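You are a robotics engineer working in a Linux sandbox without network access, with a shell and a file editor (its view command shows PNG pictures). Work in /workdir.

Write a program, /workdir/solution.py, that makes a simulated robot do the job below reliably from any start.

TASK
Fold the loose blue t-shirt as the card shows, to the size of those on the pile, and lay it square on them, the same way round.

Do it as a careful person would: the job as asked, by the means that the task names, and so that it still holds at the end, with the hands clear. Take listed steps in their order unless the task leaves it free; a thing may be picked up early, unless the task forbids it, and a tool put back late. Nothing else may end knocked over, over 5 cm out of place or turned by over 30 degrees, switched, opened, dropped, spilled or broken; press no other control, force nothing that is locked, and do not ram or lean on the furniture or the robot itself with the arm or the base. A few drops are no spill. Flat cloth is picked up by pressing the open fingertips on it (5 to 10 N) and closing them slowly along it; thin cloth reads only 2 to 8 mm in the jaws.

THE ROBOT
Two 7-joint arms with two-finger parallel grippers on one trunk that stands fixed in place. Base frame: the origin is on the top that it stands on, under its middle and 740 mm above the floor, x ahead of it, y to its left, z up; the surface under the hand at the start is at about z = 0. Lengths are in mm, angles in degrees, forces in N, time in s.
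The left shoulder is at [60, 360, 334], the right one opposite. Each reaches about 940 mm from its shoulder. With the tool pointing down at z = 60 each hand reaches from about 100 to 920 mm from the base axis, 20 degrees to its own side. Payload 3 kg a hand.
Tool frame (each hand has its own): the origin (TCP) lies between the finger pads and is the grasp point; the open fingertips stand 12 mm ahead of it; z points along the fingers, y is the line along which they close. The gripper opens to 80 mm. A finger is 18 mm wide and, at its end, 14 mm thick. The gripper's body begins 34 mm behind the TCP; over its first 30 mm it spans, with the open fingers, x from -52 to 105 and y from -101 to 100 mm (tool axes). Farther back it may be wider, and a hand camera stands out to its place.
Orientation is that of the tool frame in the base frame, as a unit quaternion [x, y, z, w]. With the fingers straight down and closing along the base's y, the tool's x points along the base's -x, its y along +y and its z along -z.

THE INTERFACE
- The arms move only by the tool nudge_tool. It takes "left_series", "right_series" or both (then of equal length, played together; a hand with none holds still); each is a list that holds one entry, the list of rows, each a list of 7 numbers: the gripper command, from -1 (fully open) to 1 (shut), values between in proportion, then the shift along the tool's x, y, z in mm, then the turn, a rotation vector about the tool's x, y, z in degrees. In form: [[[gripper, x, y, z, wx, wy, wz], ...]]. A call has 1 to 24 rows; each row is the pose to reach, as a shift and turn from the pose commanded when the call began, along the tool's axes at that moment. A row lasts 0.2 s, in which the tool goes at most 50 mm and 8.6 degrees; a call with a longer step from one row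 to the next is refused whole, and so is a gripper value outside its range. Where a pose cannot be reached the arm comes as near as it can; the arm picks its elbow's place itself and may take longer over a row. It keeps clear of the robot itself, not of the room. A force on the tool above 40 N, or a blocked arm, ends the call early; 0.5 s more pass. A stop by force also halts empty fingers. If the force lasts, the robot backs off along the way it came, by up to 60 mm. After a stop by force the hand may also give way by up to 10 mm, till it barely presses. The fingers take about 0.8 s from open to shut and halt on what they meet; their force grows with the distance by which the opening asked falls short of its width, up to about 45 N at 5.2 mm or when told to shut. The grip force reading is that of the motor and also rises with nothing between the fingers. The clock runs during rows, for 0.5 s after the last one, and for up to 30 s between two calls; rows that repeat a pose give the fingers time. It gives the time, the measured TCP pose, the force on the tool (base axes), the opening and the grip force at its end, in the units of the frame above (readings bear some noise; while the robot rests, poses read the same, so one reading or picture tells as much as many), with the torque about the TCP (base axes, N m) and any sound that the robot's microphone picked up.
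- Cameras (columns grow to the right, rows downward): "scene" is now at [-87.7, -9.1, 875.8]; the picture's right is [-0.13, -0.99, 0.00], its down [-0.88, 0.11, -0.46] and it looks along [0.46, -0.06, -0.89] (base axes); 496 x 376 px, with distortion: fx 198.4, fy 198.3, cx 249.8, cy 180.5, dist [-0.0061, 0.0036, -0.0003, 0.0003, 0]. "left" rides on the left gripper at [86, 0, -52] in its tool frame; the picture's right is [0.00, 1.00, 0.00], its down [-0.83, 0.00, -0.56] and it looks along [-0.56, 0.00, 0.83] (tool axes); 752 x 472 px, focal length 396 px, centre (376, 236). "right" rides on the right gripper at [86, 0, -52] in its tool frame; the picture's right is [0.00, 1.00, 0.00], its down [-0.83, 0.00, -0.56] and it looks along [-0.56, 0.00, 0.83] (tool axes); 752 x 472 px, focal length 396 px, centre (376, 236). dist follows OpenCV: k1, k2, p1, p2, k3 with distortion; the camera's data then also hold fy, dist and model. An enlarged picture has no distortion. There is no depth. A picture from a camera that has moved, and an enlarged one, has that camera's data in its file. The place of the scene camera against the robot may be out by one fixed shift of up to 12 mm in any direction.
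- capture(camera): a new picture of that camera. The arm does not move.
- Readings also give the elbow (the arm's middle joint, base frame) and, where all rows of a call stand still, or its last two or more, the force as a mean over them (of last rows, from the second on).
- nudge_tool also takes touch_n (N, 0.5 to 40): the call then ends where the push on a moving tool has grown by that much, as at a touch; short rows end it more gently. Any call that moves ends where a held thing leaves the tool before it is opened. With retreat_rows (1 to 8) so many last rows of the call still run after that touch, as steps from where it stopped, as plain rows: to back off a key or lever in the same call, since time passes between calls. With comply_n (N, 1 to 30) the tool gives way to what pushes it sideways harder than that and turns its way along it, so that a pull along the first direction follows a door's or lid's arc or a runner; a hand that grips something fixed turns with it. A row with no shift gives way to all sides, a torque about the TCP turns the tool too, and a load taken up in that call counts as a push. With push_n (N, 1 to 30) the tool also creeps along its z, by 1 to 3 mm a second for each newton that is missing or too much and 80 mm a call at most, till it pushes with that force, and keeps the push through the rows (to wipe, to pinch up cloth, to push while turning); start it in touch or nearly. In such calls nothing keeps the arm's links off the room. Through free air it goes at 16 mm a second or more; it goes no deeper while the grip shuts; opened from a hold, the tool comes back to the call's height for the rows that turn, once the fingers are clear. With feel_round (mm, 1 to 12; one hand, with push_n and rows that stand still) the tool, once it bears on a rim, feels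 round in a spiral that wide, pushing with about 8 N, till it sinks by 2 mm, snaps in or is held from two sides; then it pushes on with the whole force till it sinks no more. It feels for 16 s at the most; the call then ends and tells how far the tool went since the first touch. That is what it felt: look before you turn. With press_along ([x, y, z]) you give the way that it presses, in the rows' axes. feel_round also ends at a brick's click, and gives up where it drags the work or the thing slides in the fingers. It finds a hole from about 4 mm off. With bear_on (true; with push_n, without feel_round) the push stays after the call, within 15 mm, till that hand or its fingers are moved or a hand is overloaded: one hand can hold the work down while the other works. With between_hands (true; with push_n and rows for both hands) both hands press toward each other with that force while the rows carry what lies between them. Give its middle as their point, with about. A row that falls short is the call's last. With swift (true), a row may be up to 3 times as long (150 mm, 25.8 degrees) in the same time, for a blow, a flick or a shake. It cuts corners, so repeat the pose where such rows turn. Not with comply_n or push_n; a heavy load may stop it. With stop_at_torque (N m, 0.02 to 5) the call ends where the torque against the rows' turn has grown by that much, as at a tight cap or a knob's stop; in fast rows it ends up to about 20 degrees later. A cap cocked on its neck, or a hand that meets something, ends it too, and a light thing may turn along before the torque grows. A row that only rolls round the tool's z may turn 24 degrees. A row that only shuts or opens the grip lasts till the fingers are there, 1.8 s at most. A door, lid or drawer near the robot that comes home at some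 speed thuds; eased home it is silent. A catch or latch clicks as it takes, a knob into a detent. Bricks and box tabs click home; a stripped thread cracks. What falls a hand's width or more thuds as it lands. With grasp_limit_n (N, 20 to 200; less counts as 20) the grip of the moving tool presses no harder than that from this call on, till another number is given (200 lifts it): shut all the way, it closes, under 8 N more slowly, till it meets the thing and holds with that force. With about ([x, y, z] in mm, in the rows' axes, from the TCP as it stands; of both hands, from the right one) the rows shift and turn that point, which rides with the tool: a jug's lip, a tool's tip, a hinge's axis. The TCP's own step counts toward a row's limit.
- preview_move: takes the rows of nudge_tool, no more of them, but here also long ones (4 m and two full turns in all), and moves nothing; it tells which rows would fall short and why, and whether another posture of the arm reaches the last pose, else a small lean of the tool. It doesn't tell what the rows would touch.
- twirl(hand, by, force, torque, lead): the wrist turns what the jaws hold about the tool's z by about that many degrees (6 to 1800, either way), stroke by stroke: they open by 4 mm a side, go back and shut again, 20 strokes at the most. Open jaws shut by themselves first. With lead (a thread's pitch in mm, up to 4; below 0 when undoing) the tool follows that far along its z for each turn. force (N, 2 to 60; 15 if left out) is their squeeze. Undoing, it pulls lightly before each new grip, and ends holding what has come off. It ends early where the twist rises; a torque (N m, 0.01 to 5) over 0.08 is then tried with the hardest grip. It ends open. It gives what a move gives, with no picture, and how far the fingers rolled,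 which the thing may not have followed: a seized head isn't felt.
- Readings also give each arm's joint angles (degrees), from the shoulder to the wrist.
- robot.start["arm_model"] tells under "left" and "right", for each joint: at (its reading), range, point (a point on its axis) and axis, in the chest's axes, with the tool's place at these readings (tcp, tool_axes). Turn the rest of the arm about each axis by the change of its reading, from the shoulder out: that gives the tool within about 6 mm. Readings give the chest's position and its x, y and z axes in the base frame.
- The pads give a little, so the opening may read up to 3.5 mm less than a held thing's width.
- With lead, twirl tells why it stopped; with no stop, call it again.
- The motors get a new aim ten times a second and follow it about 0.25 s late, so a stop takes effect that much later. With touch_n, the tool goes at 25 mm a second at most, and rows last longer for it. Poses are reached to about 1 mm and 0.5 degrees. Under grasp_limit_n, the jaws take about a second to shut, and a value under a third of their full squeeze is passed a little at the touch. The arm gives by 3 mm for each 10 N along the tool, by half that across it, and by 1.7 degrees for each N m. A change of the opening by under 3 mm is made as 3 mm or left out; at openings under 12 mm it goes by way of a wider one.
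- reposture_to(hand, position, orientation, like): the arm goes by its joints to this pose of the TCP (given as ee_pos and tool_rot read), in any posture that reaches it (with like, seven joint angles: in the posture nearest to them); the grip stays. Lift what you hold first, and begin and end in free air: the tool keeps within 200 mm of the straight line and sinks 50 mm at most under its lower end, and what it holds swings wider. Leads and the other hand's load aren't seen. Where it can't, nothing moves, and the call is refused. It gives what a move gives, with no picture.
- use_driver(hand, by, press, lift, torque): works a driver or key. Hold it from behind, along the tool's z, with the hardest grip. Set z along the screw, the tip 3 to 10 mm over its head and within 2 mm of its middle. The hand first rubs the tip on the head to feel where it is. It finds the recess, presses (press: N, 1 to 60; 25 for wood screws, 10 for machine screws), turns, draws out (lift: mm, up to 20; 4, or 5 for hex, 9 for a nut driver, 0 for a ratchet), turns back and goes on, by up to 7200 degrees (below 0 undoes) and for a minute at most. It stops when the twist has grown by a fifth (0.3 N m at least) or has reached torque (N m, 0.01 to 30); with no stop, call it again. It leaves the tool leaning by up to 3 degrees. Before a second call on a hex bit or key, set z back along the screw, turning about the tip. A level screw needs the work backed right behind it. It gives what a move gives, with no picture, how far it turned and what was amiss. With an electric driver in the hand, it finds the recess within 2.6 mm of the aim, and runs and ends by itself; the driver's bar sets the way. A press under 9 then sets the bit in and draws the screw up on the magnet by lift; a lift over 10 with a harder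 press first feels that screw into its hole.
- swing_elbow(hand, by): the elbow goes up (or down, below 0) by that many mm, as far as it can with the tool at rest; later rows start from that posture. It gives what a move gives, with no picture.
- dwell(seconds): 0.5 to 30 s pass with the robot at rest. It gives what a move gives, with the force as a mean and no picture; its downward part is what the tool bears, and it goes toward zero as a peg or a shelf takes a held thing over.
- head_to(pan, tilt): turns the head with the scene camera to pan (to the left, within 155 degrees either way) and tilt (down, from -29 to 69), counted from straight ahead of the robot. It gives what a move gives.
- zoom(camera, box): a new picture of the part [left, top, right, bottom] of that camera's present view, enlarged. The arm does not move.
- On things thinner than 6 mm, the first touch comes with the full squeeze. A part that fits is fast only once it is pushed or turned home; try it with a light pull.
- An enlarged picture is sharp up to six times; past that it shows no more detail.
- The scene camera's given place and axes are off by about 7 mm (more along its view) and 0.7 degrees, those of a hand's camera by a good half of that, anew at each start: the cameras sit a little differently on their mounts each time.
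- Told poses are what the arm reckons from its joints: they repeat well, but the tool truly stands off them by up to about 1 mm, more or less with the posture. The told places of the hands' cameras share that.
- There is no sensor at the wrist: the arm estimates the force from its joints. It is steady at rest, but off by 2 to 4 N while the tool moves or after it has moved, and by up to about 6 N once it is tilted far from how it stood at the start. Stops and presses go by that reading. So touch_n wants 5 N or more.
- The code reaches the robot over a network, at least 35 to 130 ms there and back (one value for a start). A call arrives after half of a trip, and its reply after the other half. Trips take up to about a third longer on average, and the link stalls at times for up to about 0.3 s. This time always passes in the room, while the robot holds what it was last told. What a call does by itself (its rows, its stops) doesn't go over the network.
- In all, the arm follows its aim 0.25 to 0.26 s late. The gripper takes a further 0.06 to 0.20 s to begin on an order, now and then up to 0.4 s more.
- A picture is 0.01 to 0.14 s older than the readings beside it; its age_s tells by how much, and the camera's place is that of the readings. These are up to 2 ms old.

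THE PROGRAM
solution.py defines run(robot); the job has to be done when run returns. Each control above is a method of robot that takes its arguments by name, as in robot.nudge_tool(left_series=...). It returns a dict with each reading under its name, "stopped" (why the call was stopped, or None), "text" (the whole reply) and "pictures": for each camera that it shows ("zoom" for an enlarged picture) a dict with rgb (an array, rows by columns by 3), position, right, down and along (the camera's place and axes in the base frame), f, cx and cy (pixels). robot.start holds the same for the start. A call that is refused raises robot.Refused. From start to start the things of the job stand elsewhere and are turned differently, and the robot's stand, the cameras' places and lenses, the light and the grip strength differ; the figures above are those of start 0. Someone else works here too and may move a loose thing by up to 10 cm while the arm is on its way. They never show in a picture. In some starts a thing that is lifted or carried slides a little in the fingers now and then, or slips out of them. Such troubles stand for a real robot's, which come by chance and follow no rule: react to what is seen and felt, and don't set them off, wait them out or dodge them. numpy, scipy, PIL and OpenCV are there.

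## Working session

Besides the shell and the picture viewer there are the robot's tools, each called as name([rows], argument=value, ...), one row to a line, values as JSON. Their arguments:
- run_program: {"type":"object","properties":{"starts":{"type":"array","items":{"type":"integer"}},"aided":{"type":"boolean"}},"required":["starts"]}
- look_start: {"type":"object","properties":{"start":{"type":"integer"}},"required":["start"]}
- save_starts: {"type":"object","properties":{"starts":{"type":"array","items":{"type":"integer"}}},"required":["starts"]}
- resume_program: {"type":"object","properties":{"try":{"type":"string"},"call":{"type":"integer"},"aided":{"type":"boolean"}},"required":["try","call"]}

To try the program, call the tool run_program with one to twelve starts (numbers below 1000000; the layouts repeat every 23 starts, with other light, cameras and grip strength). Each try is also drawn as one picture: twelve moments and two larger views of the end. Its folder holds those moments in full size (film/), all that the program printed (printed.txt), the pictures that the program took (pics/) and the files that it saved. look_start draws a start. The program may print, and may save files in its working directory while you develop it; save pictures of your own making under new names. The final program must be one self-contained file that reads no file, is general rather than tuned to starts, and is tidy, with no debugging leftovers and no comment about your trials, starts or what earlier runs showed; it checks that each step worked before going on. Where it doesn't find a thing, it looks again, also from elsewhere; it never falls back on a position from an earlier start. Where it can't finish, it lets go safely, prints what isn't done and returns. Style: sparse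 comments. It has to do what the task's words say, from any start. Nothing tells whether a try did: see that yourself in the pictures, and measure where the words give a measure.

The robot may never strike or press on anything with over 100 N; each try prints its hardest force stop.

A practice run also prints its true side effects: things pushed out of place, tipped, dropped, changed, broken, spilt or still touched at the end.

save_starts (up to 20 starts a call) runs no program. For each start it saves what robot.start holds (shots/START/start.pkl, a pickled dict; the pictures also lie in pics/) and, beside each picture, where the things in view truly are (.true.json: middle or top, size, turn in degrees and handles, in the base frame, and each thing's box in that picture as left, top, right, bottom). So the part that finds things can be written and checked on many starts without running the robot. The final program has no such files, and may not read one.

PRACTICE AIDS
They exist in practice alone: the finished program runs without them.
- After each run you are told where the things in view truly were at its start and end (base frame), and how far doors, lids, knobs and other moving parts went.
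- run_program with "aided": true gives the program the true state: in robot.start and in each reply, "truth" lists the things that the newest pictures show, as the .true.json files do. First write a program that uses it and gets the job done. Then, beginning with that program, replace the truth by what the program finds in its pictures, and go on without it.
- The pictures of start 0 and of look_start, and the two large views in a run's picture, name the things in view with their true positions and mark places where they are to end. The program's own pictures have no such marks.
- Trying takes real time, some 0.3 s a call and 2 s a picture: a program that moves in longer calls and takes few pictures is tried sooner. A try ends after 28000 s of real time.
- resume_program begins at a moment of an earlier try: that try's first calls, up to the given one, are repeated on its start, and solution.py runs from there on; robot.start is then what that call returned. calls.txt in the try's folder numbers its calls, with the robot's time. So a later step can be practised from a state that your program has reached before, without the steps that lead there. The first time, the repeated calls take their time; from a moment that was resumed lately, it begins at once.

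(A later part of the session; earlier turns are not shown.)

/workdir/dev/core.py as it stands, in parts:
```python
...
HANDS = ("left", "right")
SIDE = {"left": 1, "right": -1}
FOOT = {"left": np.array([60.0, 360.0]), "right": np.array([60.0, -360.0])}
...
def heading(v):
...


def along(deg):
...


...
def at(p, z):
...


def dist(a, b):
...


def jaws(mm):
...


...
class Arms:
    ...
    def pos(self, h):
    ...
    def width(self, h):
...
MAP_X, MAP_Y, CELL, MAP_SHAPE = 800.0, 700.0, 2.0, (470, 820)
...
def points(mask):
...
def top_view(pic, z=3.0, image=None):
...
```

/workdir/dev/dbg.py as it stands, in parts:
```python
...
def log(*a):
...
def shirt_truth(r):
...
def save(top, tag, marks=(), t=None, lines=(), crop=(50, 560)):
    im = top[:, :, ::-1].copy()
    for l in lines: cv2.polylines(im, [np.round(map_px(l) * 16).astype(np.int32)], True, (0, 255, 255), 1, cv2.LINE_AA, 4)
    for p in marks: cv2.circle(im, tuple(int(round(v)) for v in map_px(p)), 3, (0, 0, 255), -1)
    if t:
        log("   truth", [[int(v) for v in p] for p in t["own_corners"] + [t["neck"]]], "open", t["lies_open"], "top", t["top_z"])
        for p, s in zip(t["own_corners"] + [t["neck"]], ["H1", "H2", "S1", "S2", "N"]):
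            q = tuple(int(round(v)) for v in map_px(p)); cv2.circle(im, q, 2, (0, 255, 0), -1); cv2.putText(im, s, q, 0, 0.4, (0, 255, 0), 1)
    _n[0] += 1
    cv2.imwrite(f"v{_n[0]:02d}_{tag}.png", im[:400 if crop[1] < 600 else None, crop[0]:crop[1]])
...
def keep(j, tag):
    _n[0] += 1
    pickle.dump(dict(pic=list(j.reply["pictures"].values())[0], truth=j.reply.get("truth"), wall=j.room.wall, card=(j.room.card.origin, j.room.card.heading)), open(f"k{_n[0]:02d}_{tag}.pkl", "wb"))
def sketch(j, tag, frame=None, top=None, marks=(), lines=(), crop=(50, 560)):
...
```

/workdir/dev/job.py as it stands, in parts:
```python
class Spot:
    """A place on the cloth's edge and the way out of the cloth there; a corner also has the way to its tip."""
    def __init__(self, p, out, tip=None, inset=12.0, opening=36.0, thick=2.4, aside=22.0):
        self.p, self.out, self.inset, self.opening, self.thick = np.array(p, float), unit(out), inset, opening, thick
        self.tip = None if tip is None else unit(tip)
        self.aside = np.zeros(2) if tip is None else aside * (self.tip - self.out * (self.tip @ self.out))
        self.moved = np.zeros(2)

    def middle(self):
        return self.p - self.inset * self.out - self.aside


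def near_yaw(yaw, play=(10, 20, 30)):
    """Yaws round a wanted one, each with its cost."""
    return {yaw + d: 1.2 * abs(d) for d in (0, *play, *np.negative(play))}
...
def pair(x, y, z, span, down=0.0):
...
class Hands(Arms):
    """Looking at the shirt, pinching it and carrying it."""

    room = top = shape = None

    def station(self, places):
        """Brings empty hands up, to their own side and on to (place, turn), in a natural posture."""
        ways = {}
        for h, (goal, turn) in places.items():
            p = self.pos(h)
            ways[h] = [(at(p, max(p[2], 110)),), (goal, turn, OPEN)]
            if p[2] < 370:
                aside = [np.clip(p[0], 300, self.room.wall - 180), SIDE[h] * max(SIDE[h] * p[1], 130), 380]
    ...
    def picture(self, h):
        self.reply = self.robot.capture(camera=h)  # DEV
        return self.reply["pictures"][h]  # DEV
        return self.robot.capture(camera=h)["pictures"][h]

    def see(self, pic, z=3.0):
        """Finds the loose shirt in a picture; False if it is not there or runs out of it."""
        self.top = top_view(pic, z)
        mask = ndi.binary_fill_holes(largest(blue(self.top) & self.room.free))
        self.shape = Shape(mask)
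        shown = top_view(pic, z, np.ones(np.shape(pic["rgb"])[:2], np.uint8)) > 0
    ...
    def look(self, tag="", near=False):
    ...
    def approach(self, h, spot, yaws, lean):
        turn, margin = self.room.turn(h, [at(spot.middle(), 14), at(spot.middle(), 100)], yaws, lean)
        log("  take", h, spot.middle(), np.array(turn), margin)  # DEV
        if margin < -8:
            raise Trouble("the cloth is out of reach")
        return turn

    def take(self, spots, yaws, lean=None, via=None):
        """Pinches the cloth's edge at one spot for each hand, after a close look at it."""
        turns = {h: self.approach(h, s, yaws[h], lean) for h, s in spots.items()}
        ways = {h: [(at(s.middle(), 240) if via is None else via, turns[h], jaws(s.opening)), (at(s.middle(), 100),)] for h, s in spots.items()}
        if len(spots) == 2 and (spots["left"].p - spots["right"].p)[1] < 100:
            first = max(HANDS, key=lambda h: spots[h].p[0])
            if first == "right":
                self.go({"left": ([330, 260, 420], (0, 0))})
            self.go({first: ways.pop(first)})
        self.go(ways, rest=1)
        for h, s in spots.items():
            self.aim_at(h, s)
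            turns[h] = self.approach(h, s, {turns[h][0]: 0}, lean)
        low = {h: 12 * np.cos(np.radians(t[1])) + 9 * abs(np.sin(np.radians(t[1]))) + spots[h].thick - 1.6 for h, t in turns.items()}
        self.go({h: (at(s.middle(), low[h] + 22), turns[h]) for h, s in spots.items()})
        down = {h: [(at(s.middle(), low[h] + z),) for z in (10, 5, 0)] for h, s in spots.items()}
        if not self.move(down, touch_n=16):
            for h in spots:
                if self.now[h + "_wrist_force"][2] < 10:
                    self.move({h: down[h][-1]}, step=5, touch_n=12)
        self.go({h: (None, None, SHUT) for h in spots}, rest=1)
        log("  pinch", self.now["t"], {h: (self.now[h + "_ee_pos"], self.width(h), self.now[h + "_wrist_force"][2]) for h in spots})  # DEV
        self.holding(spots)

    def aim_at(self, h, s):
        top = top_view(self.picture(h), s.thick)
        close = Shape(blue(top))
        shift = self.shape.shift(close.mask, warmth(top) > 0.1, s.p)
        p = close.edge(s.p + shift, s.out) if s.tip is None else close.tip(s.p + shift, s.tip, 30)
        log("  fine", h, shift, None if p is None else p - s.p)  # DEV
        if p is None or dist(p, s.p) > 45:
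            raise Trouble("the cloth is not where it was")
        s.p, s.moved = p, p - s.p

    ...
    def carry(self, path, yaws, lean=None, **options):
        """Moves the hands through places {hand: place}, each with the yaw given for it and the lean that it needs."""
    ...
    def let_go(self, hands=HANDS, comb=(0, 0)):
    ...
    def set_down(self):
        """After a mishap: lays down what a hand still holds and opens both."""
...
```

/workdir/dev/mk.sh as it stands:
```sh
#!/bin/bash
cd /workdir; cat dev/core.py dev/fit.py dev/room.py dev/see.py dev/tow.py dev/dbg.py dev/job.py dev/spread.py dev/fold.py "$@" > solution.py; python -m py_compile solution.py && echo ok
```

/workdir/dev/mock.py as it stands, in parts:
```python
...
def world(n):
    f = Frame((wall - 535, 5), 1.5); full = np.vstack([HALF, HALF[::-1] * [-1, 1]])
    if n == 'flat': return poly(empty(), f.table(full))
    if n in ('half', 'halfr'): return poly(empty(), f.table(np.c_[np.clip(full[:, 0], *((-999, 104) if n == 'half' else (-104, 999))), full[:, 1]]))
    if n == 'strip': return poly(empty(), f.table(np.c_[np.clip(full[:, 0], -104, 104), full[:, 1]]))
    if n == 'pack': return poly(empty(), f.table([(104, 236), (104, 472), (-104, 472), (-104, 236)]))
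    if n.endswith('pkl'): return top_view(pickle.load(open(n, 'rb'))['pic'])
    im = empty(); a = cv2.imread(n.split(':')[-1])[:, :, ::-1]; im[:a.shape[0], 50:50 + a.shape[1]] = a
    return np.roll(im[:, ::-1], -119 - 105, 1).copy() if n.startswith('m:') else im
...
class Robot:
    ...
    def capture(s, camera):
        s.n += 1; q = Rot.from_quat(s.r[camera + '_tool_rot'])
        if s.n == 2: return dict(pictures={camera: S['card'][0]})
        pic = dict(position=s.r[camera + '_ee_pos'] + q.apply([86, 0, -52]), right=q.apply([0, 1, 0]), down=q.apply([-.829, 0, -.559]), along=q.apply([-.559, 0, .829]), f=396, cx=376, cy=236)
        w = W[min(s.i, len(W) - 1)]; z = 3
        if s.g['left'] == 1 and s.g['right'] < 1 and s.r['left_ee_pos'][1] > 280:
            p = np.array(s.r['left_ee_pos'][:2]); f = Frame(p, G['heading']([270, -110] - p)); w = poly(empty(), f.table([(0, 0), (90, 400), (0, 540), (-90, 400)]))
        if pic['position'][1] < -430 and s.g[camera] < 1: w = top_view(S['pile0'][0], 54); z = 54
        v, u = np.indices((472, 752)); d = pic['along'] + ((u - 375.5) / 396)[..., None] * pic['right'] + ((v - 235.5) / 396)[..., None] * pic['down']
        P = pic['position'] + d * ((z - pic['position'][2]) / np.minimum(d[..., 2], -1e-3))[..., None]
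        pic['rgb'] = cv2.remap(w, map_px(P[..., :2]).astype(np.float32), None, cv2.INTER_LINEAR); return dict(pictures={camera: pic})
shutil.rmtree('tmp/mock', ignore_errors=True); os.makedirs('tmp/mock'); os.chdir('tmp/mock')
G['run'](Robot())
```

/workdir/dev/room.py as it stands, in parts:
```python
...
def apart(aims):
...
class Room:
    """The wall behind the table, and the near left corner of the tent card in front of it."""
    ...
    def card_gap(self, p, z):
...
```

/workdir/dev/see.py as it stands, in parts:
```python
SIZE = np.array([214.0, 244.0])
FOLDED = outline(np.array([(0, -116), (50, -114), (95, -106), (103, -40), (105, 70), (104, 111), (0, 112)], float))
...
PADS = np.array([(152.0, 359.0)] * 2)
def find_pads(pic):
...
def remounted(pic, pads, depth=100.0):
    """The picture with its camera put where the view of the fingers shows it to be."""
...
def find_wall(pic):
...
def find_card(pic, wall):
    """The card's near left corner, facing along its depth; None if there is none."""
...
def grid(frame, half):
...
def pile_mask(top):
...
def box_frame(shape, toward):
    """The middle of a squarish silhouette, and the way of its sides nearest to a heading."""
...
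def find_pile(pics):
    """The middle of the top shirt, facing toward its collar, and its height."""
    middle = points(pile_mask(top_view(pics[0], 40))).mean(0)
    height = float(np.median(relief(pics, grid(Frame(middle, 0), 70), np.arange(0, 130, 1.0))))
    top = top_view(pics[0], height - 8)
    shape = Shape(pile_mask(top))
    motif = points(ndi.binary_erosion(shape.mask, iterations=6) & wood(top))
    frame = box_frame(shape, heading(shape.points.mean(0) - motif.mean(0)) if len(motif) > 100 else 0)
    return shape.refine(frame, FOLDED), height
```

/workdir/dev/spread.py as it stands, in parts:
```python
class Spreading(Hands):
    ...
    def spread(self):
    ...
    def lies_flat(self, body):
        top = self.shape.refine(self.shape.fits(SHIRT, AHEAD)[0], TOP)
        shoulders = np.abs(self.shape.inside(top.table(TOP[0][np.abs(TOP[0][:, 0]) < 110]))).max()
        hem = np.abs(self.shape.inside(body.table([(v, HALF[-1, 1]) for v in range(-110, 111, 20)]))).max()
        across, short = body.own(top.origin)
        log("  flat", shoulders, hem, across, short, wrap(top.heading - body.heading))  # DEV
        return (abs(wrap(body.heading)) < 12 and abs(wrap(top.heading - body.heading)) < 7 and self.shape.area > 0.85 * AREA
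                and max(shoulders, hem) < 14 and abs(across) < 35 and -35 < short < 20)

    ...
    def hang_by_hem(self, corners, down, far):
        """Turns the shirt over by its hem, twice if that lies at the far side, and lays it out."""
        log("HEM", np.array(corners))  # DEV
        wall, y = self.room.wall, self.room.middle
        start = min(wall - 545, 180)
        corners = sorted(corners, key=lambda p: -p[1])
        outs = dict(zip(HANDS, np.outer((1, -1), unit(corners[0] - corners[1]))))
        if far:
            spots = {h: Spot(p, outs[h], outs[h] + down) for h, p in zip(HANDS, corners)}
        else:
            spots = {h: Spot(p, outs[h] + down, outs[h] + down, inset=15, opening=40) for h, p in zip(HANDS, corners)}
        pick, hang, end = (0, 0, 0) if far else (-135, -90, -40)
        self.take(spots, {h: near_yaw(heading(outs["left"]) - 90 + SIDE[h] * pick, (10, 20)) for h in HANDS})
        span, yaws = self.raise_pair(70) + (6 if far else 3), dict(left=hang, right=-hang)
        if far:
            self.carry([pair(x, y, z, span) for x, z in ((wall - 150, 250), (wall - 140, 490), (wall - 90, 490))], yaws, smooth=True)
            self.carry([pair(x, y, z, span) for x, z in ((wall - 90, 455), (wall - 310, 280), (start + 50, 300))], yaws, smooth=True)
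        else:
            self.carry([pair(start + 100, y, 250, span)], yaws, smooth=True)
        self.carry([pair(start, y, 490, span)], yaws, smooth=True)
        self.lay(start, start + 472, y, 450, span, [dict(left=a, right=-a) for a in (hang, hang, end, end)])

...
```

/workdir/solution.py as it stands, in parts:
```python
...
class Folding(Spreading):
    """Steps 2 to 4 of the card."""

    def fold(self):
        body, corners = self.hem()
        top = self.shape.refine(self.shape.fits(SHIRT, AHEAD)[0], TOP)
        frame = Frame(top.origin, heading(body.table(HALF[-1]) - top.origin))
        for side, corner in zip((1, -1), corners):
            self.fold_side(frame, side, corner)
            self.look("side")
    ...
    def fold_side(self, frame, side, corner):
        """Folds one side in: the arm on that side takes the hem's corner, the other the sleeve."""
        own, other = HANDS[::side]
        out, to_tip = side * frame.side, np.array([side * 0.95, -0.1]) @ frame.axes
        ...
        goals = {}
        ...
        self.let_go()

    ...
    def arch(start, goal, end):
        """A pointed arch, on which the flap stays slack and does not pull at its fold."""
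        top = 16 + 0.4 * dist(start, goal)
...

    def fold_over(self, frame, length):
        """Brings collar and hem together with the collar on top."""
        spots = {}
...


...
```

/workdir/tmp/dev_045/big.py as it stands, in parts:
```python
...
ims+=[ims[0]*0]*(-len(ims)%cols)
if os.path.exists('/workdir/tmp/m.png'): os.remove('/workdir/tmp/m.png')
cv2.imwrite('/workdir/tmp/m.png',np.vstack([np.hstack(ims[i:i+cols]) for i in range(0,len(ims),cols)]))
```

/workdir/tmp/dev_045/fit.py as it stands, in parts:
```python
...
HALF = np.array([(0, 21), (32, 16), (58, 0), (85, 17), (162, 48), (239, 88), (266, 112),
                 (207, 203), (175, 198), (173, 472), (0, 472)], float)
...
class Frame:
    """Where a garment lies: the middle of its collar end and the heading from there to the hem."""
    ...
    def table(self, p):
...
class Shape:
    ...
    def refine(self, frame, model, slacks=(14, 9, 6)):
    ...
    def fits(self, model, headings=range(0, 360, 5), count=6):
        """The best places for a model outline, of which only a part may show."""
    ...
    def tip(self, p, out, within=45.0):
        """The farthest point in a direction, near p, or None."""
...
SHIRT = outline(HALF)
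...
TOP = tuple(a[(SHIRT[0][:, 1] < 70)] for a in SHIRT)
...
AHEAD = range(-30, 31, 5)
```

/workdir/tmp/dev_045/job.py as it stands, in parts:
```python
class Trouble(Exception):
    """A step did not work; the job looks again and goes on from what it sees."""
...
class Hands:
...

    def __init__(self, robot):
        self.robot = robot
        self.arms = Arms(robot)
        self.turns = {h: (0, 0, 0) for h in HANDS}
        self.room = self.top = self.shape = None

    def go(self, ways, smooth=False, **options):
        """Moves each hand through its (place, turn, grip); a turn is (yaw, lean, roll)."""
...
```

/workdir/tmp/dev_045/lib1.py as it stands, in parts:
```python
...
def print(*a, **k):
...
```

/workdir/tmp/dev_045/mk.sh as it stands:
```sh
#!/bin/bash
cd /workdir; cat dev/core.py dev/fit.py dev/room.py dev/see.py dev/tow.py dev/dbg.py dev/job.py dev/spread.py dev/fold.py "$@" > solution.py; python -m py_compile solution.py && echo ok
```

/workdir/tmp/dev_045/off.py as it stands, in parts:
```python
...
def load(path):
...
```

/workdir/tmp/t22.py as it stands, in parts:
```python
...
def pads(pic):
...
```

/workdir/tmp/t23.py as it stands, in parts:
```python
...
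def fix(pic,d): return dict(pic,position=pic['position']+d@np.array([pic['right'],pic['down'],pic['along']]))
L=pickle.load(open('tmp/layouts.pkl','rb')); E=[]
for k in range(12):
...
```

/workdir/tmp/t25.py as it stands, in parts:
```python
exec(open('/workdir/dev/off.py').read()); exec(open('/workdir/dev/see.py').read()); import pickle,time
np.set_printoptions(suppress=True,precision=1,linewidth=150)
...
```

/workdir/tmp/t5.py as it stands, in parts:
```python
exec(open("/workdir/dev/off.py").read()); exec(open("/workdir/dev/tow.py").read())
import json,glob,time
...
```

```bash
cd /workdir; python - <<'E'
import re
def sub(f, a, b, n=1):
    s = open(f).read(); assert s.count(a) >= 1, (f, a); open(f, 'w').write(s.replace(a, b) if n == 0 else s.replace(a, b, n))
j='dev/job.py'
sub(j, '''        self.moved = np.zeros(2)
''', '''        self.hover, self.shift = np.zeros(2), np.zeros(2)
''')
sub(j, '''        return self.p - self.inset * self.out - self.aside
''', '''        return self.p - self.inset * self.out - self.aside

    def above(self, z=100):
        return at(self.middle() + self.hover, z)
''')
sub(j, '''    room = top = shape = None
''', '''    def __init__(self, robot):
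        super().__init__(robot)
        self.room = self.top = self.shape = None
        self.pads = {h: [PADS] + [find_pads(p) for c, p in robot.start["pictures"].items() if c == h] for h in HANDS}
''')
sub(j, '''        self.reply = self.robot.capture(camera=h)  # DEV
        return self.reply["pictures"][h]  # DEV
        return self.robot.capture(camera=h)["pictures"][h]
''', '''        reply = self.robot.capture(camera=h)
        self.reply = reply  # DEV
        pic = reply["pictures"][h]
        if self.width(h) > 78:
            self.pads[h].append(find_pads(pic))
        pic = remounted(pic, np.median(self.pads[h], 0))
        self.pic = pic  # DEV
        return pic
''')
sub(j, '[at(spot.middle(), 14), at(spot.middle(), 100)]', '[at(spot.middle(), 14), spot.above()]')
sub(j, '[(at(s.middle(), 240) if via is None else via, turns[h], jaws(s.opening)), (at(s.middle(), 100),)]', '[(s.above(240) if via is None else via, turns[h], jaws(s.opening)), (s.above(),)]')
sub(j, 's.p, s.moved = p, p - s.p', 's.p, s.shift = p, shift')
sub('dev/dbg.py', 'pic=list(j.reply["pictures"].values())[0]', 'pic=j.pic')
sub('dev/dbg.py', '''"open", t["lies_open"], "top", t["top_z"])''', '''"top", t["top_z"], "corners", [[int(v) for v in p[:2]] for p in t["corners"]])''')
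s='dev/spread.py'
sub(s, 'max(shoulders, hem) < 14', 'shoulders < 26 and hem < 14')
sub(s, 'start = min(wall - 545, 180)', 'start = wall - 538')
E
cat > dev/fold.py <<'E'


# Where the first fold line runs at the sleeve and at the hem, and how far the second is from the edge that it leaves.
FIRST_LINE, SECOND_LINE = np.array([97.0, 110.0]), np.array([205.0, 216.0])
SLEEVE, HEM = 100.0, 440.0


class Folding(Spreading):
    """Steps 2 to 4 of the card."""

    def fold(self):
        top = self.shape.refine(self.shape.fits(SHIRT, AHEAD)[0], TOP)
        frame = Frame(top.origin, heading(self.hem()[0].table(HALF[-1]) - top.origin))
        self.fold_side(frame, 1, FIRST_LINE)
        self.fold_side(frame, -1, SECOND_LINE - [self.edge_at(frame, 1, u) for u in (SLEEVE, HEM)])
        self.fold_over(frame)

    def edge_at(self, frame, side, u):
        own = frame.own(self.shape.points)
        return (side * own[np.abs(own[:, 1] - u) < 12, 0]).max(initial=0)

    def length(self, frame):
        own = frame.own(self.shape.points)
        return np.percentile(own[np.abs(own[:, 0]) < 60, 1], 99.7)

    def retry(self, step, done, what, tag=""):
        """Does a step, and again if the shirt has stayed as it was."""
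        for _ in range(3):
            before = self.shape.area
            try:
                step()
            except Trouble as trouble:
                log(self.now["t"], "TROUBLE", str(trouble)[:200])  # DEV
                self.set_down()
            self.look(tag)
            sketch(self, tag)  # DEV
            if done():
                return
            if abs(self.shape.area / before - 1) > 0.05:
                break
        raise Trouble(what + " did not come out neat")

    def fold_side(self, frame, side, lines):
        def straight():
            stations = np.arange(60, 460, 20)
            off = np.array([self.edge_at(frame, side, u) for u in stations]) - np.interp(stations, (SLEEVE, HEM), lines)
            log("  edges", lines, *[np.array([self.edge_at(frame, s, u) for u in (60, 100, 160, 245, 340, 440)]) for s in (1, -1)], self.length(frame))  # DEV
            return np.abs(off).max() < 30
        self.retry(lambda: self.turn_in(frame, side, lines), straight, "a side's fold", "side")

    def turn_in(self, frame, side, lines):
        """Folds one side in: the arm on that side takes the hem's corner, the other the sleeve."""
        own, other = HANDS[::side]
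        out, to_tip = side * frame.side, np.array([side * 0.95, -0.1]) @ frame.axes
        sleeve = self.shape.tip(frame.table([side * 230, 100]), to_tip, 75)
        corner = self.shape.tip(frame.table([side * 165, self.length(frame)]), out + frame.down, 70)
        if sleeve is None or corner is None:
            raise Trouble("the side is not there")
        spots = {other: Spot(sleeve, out, to_tip, inset=14, thick=3), own: Spot(corner, out, out + frame.down, inset=10)}
        yaws = dict.fromkeys(HANDS, {frame.heading: 0})
        self.go({own: (at(corner - 60 * frame.down, 400), (frame.heading, 0))})
        self.take({other: spots[other]}, yaws, via=[sleeve[0] + 20, 0, 130])
        self.take({own: spots[own]}, yaws)
        ways = {}
        for (h, spot), line in zip(spots.items(), lines):
            grip = self.pos(h)[:2]
            beyond = side * frame.own(grip - spot.shift)[0] - line
            ways[h] = self.arch(grip, grip - 2 * beyond * out, 22 if side > 0 else 28)
        self.carry([{h: ways[h][i] for h in HANDS} for i in range(4)], dict.fromkeys(HANDS, frame.heading), step=30)
        self.let_go()

    @staticmethod
    def arch(start, goal, end):
        """A pointed arch, on which the flap stays slack and does not pull at its fold."""
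        top = 16 + 0.4 * dist(start, goal)
        return [at(start + (goal - start) * t, z) for t, z in ((0.25, 8 + top / 2), (0.5, top), (0.75, (top + end) / 2), (1, end))]

    def fold_over(self, frame):
        def square():
            size = self.package(frame.heading)[1]
            log("PACK", size, self.shape.area / size.prod())  # DEV
            return np.abs(size - SIZE).max() < 45
        self.retry(lambda: self.collar_to_hem(frame), square, "the last fold", "pack")

    def package(self, toward):
        """The folded shirt's middle, facing toward its collar, and its size."""
        frame = box_frame(self.shape, toward)
        return frame, np.ptp(frame.own(self.shape.points), axis=0)

    def collar_to_hem(self, frame):
        """Brings collar and hem together with the collar on top."""
        spots = {}
        for h, side in SIDE.items():
            to_tip = np.array([side, -0.6]) @ frame.axes
            p = self.shape.tip(frame.table([side * self.edge_at(frame, side, 60), 22]), to_tip, 32)
            if p is None:
                raise Trouble("the shoulder is not there")
            spots[h] = Spot(p, np.array([side, -1]) @ frame.axes, to_tip, inset=17, opening=40, thick=5, aside=0)
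            spots[h].hover = 50 * frame.down
        length = self.length(frame)
        hem = frame.table([(self.edge_at(frame, 1, HEM) - self.edge_at(frame, -1, HEM)) / 2, length - 15])
        self.take(spots, {h: {frame.heading - 135 * SIDE[h]: 0} for h in HANDS}, 30)
        left, right = (self.pos(h)[:2] for h in HANDS)
        start, goal = (left + right) / 2, hem + np.mean([s.shift for s in spots.values()], 0) / 2
        goal[0] = min(goal[0], self.room.wall - 60)
        log("  span", dist(left, right), apart({h: self.aim[h] for h in HANDS}), start, goal)  # DEV
        steps = (0.25, 101), (0.5, 170), (0.75, 110), (1, 32)
        path = [pair(*(start + t * (goal - start)), z, dist(left, right) + 2, heading(left - right) - 90) for t, z in steps]
        self.carry(path, [{h: frame.heading - (135 - 98 * t) * SIDE[h] for h in HANDS} for t, _ in steps], 30, step=45)
        self.let_go(comb=frame.down * 10)
E
cat > dev/tow.py <<'E'


# A shirt towed by a corner of its fold follows like a trailer whose axle lies HITCH behind the fingers.
HITCH, KNOTS, STEPS = 185.0, 6, 24
RIM = np.array([(a, b) for a in (-1, -0.5, 0, 0.5, 1) for b in (-1, -0.5, 0, 0.5, 1) if max(abs(a), abs(b)) == 1]) * (100, 116)
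CORNERS = RIM[np.abs(RIM).min(1) >= 100]


def misplaced(frame, goal):
    return float(np.abs(goal.own(frame.table(CORNERS)) - CORNERS).max())


def trail(frame, grip, bends, length):
    """The ways of the fingers and of the shirt's rim, the headings of the pull, and where the shirt ends."""
    bends = np.interp(np.linspace(0, 1, STEPS), np.linspace(0, 1, len(bends)), bends)
    pull = heading(grip - frame.origin) + np.r_[0, np.cumsum(np.degrees(bends * length / STEPS / HITCH))]
    steps = along((pull[1:] + pull[:-1]) / 2).T * length / STEPS
    ahead = along(pull).T
    hand = grip + np.vstack([(0, 0), np.cumsum(steps, 0)]) + HITCH * (ahead - ahead[0])
    middle, turn = hand - dist(grip, frame.origin) * ahead, frame.heading + pull - pull[0]
    rim = middle[:, None] + RIM[:, :1] * along(turn + 90).T[:, None] + RIM[:, 1:] * along(turn).T[:, None]
    return hand, rim, pull, Frame(middle[-1], turn[-1])


def tow_plan(start, grip, goal, room):
    """A smooth tow that keeps off the card and the arm's foot as well as it can."""
    def cost(x):
        hand, rim, _, end = trail(start, grip, x[1:], 100 * x[0])
        brush = np.r_[np.linalg.norm(rim - FOOT["right"], axis=2).min(1) - 85, room.card_gap(rim, 0).min(1)]
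        knock = np.r_[np.linalg.norm(hand - FOOT["right"], axis=1) - 185, room.card_gap(hand, 0) - 95]
        return np.r_[0.04 * np.minimum(brush, 0), 0.2 * np.minimum(knock, 0), 2 * x[1:], 3 * np.diff(x[1:]), 0.5 * x[0],
                     0.25 * (end.table(CORNERS) - goal.table(CORNERS)).ravel(), hand[-1] - goal.table(start.own(grip))]

    guess = np.r_[max(dist(start.origin, goal.origin), 10) / 100, np.zeros(KNOTS)]
    x = least_squares(cost, guess, bounds=(np.r_[0, [-1.0] * KNOTS], np.r_[15, [1.0] * KNOTS]), max_nfev=40, ftol=1e-4).x
    return trail(start, grip, x[1:], 100 * x[0])
E
cat > tmp/t24.py <<'E'
exec(open('/workdir/dev/off.py').read()); exec(open('/workdir/dev/see.py').read()); exec(open('/workdir/dev/tow.py').read()); import pickle,time
L=pickle.load(open('tmp/layouts.pkl','rb')); ims=[]
def px(p): p=np.asarray(p,float); return np.round(np.stack([(220-p[...,1])*.25,(740-p[...,0])*.25],-1)*8).astype(np.int32)
def line(im,P,c,closed=True): cv2.polylines(im,[px(P)],closed,c,1,cv2.LINE_AA,3)
for k,v in L.items():
    R=Room(v['wall'],Frame(*v['card'])); goal=Frame(*v['pile']); start=Frame((v['wall']-170,R.middle),0)
    t=time.time(); hand,rim,pull,f=tow_plan(start,start.table([-88,-104]),goal,R)
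    im=np.full((235,265,3),255,np.uint8); cv2.circle(im,tuple(px(FOOT['right'])),int(87*2),(0,0,0),1,cv2.LINE_AA,3)
    line(im,R.card.table([(0,0),(0,193),(-420,193),(-420,0)]),(0,0,0)); C=np.array([(1,1),(1,-1),(-1,-1),(-1,1)])*(104,118); line(im,goal.table(C),(0,160,0))
    line(im,hand,(0,0,255),False)
    for r in rim[::4]: line(im,cv2.convexHull(r.astype(np.float32))[:,0],(255,190,150))
    line(im,f.table(C),(255,0,0))
    m=min(R.turn('right',[at(p,120)],{y+90:0})[1] for p,y in zip(hand,pull))
    cv2.putText(im,f"{k} mis {misplaced(f,goal):.0f} foot {np.linalg.norm(rim-FOOT['right'],axis=2).min()-87:.0f} card {R.card_gap(rim,0).min():.0f} m {m:.0f}",(2,12),0,.4,(0,0,0)); ims.append(im)
ims+=[ims[0]*0]*(-len(ims)%6); cv2.imwrite('tmp/m.png',np.vstack([np.hstack(ims[i:i+6]) for i in range(0,len(ims),6)])); print(time.time()-t)
E
python tmp/t24.py
```

```text
0.05872368812561035
```

View /workdir/tmp/m.png

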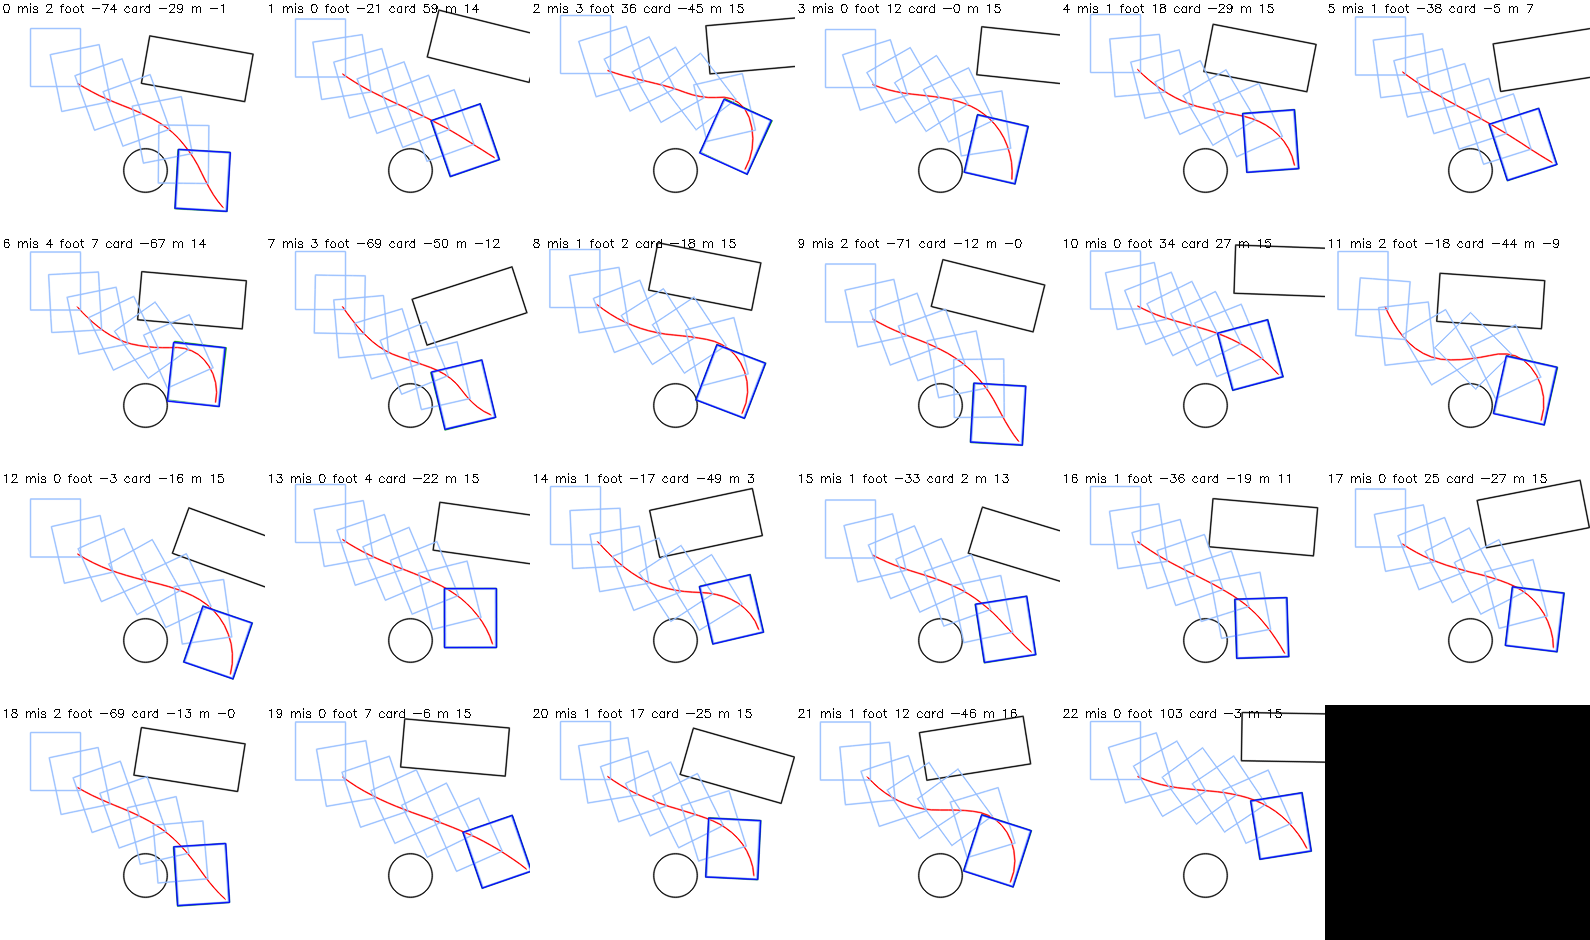

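```bash
cd /workdir; sed -i 's/0.04 \* np.minimum(brush/0.08 * np.minimum(brush/' dev/tow.py
cat > dev/stack.py <<'E'


# The fingers' height over the pile, by the way that is left to go.
TOW_LEFT, TOW_HEIGHT = (0, 24, 75, 150, 225, 420, 560), (28, 50, 85, 95, 85, 60, 0)


class Stacking(Folding):
    """Brings the folded shirt onto the pile."""

    def stack(self):
        start, size = self.package(0)
        self.survey_card()
        self.survey_pile()
        self.station({"right": ([330, -330, 400], (-45, 0))})
        self.tow(start, size)
        self.inspect("end")  # DEV

    def survey_card(self):
        wall = self.room.wall
        for place in ([270, -400, 500], [270, -520, 520], [300, -250, 520]):
            self.station({"right": (place, (0, -5))})
            card = find_card(self.picture("right"), wall)
            if card:
                self.room = Room(wall, card)
                log("room", wall, card.origin, card.heading)  # DEV
                return
        raise Trouble("the card is not to be seen")

    def look_down(self, p):
        """A picture of a place, from as nearly above it as the right arm gets."""
        x = max(p[0] + 53, 170)
        self.station({"right": ([x, p[1], 480], (0, -27 - np.degrees((x - 53 - p[0]) / 500)))})
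        return self.picture("right")

    def survey_pile(self):
        for place in ((140, -600), (140, -780), (400, -650)):
            mask = pile_mask(top_view(self.look_down(place), 50))
            if mask.sum() * CELL ** 2 > 20000:
                pics = [self.look_down(points(mask).mean(0) + [0, d]) for d in (50, -50)]
                self.pile, self.height = find_pile(pics)
                pickle.dump(dict(pics=pics, truth=self.reply.get("truth")), open("pile.pkl", "wb")); log("pile", self.pile.origin, self.pile.heading, self.height, self.pile_truth())  # DEV
                return
        raise Trouble("the pile is not to be seen")

    def pile_truth(self):  # DEV
        return [(t["centre"], t["yaw"] + 90) for t in self.reply.get("truth") or [] if t["name"].startswith("folded") and t["centre"][2] > 45]  # DEV

    def inspect(self, tag):  # DEV
        pics = [self.look_down(self.pile.origin + d) for d in ([0, 0], [0, 60], [60, 0], [0, -60])]  # DEV
        pickle.dump(dict(pics=pics, truth=self.reply.get("truth"), pile=(self.pile.origin, self.pile.heading, self.height)), open(f"{tag}.pkl", "wb"))  # DEV
        t = shirt_truth(self.reply)  # DEV
        if t: log(self.now["t"], tag.upper(), self.pile.own(t["corners"]).round().astype(int), "top", t["top_z"], self.pile_truth())  # DEV

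    def tow(self, start, size):
        """Tows the shirt by the outer corner of its fold, which keeps its layers together."""
        out = np.array([-1, -1]) @ start.axes
        spot = Spot(self.shape.tip(start.table(-size / 2), out, 60), out, out, inset=20, opening=44, thick=6)
        self.take({"right": spot}, {"right": near_yaw(heading(out) + 90, (10, 20))})
        grip, yaw = self.pos("right")[:2], self.turn("right")[0]
        hand, _, pull, _ = tow_plan(Frame(start.origin + spot.shift, start.heading), grip, self.pile, self.room)
        gone = np.r_[0, np.cumsum(np.linalg.norm(np.diff(hand, axis=0), axis=1))]
        log("TOW", start.origin + spot.shift, start.heading, size, start.own(grip - spot.shift), hand[-1], gone[-1])  # DEV
        heights = np.minimum(self.height + np.interp(gone[-1] - gone, TOW_LEFT, TOW_HEIGHT), 40 + 0.8 * gone)
        self.carry([{"right": at(p, z)} for p, z in zip(hand, heights)], [{"right": yaw + a} for a in pull - pull[0]], step=45)
        self.let_go(["right"], comb=10 * along(pull[-1]))
E
python - <<'E'
def sub(f, a, b):
    s = open(f).read(); assert a in s, (f, a); open(f, 'w').write(s.replace(a, b, 1))
sub('dev/see.py', 'return shape.refine(frame, FOLDED), height', 'return shape.refine(frame, FOLDED), height + 6')
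sub('dev/see.py', '''grid(Frame(middle, 0), 70), np.arange(0, 130, 1.0))))
    top = top_view(pics[0], height - 8)''', '''grid(Frame(middle, 0), 70), np.arange(0, 130, 1.0))))
    top = top_view(pics[0], height - 8)''')
sub('dev/mk.sh', 'dev/fold.py', 'dev/fold.py dev/stack.py')
E
cat > dev/main.py <<'E'


class Job(Stacking):
    def survey(self):
        self.go({h: (at(self.pos(h), 430),) for h in HANDS})
        self.go({"left": ([350, 70, 620], (0, -27)), "right": ([270, -400, 500], (0, -5))}, rest=2)
        wall = find_wall(self.picture("left"))
        self.room = Room(wall, find_card(self.picture("right"), wall))
        log("room", wall, self.room.card.origin, self.room.card.heading)  # DEV


SPREAD_TRIES = 7
def run(robot):
    job = Job(robot)
    job.survey()
    try: job.spread(); log("FLAT"); job.fold(); job.stack()
    except Trouble as t: log("GAVE UP", t)
    except Exception:
        import traceback; log("CRASH", traceback.format_exc()[-900:])
E
python - <<'E'
s=open('/workdir/dev/mock.py').read()
s=s.replace("if s.n == 2: return","if s.n == 2 or (camera == 'right' and np.allclose(s.r['right_ee_pos'], [270, -400, 500], atol=2)): return")
s=s.replace("np.clip(full[:, 0], *((-999, 104) if n == 'half'","np.clip(full[:, 0], *((-999, 104) if n == 'half'")
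s=s.replace("return dict(pictures={camera: pic})\nshutil","return dict(pictures={camera: pic})\nshutil")
open('/workdir/dev/mock.py','w').write(s)
E
dev/mk.sh dev/main.py; python dev/mock.py 3 flat half strip pack; cut -c1-200 tmp/mock/log.txt | tail -48
```

```text
ok
  span 500
  hem 1.58 [1.0, 1.6, 2.5] [59.1, 58.3]
  hem -31.28 [42.9, 112.7, 161.8] [-86.8, -162.7]
  hem 181.47 [3.3, 98.0, 172.6] [-66.9, -68.1]
  hem 154.76 [6.5, 41.8, 80.1] [8.9, 55.2]
  sleeves [1.0, 0.01, 0.17, 1.0]
48.6 STATE 1 area 1.01 up False hem 1.58 sleeves True
  flat 3.06 1.22 0.49 -1.96 0.11
FLAT
  hem 1.58 [1.0, 1.6, 2.5] [59.1, 58.3]
  hem -31.28 [42.9, 112.7, 161.8] [-86.8, -162.7]
  hem 181.47 [3.3, 98.0, 172.6] [-66.9, -68.1]
  hem 154.76 [6.5, 41.8, 80.1] [8.9, 55.2]
  take right [250.8, 260.8] [1.5, 0.0] 17.14
  fine right [0.0, -2.0] [0.0, -4.0]
  take right [250.8, 256.8] [1.5, 0.0] 19.86
  pinch 58.0 {'right': ([250.8, 256.8, 13.4], 3, 0.0)}
  take left [594.5, 179.4] [1.5, 0.0] 31.52
  fine left [0.0, 0.0] [0.0, 0.0]
  take left [594.5, 179.4] [1.5, 0.0] 31.52
  pinch 63.4 {'left': ([594.5, 179.4, 12.8], 3, 0.0)}
  edges [97.0, 110.0] [104.8, 104.2, 104.6, 104.4, 103.9, 103.2] [201.4, 264.5, 243.5, 174.3, 174.7, 173.5] 472.4
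  take left [264.2, -242.8] [1.5, 0.0] 36.34
  fine left [0.0, 0.0] [1.3, 0.3]
  take left [265.5, -242.5] [1.5, 0.0] 37.49
  pinch 81.6 {'left': ([265.5, -242.6, 13.4], 3, 0.0)}
  take right [603.1, -145.2] [1.5, 0.0] 22.95
  fine right [0.0, -2.0] [1.0, -3.0]
  take right [604.0, -148.2] [1.5, 0.0] 21.97
  pinch 87.0 {'right': ([604.1, -148.2, 12.8], 3, 0.0)}
  edges [100.8, 112.8] [104.8, 104.2, 104.6, 104.4, 103.9, 103.2] [103.4, 104.4, 104.0, 104.3, 104.6, 103.4] 472.27
  take left [185.1, 90.6] [-133.5, 30.0] 2.19
  take right [188.3, -76.6] [136.5, 30.0] 7.75
  fine left [2.0, 2.0] [2.7, 0.5]
  take left [187.8, 91.2] [-133.5, 30.0] 2.79
  fine right [4.0, 0.0] [6.1, -0.5]
  take right [194.4, -77.1] [136.5, 30.0] 8.83
  pinch 104.0 {'left': ([187.9, 91.1, 18.3], 3, 0.0), 'right': ([194.5, -77.0, 18.3], 3, 0.0)}
  span 168.36 46.38 [191.1, 7.0] [601.0, 18.0]
  tight left [290.3, 94.9, 101.0] [-109.0, 30.0] 4.38
PACK [215.4, 244.9] 1.0
room 680.0 [445.1, -505.6] -5.96
pile [143.2, -585.6] -13.2 63.0 []
  take right [383.4, -80.6] [-43.5, 0.0] 41.29
  fine right [8.0, 2.0] [8.6, 1.3]
  take right [392.0, -79.4] [-43.5, 0.0] 42.52
  pinch 127.2 {'right': ([392.1, -79.2, 16.4], 3, 0.0)}
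TOW [495.4, 15.1] 1.47 [215.4, 244.9] [-91.7, -105.7] [19.3, -650.8] 773.83
```

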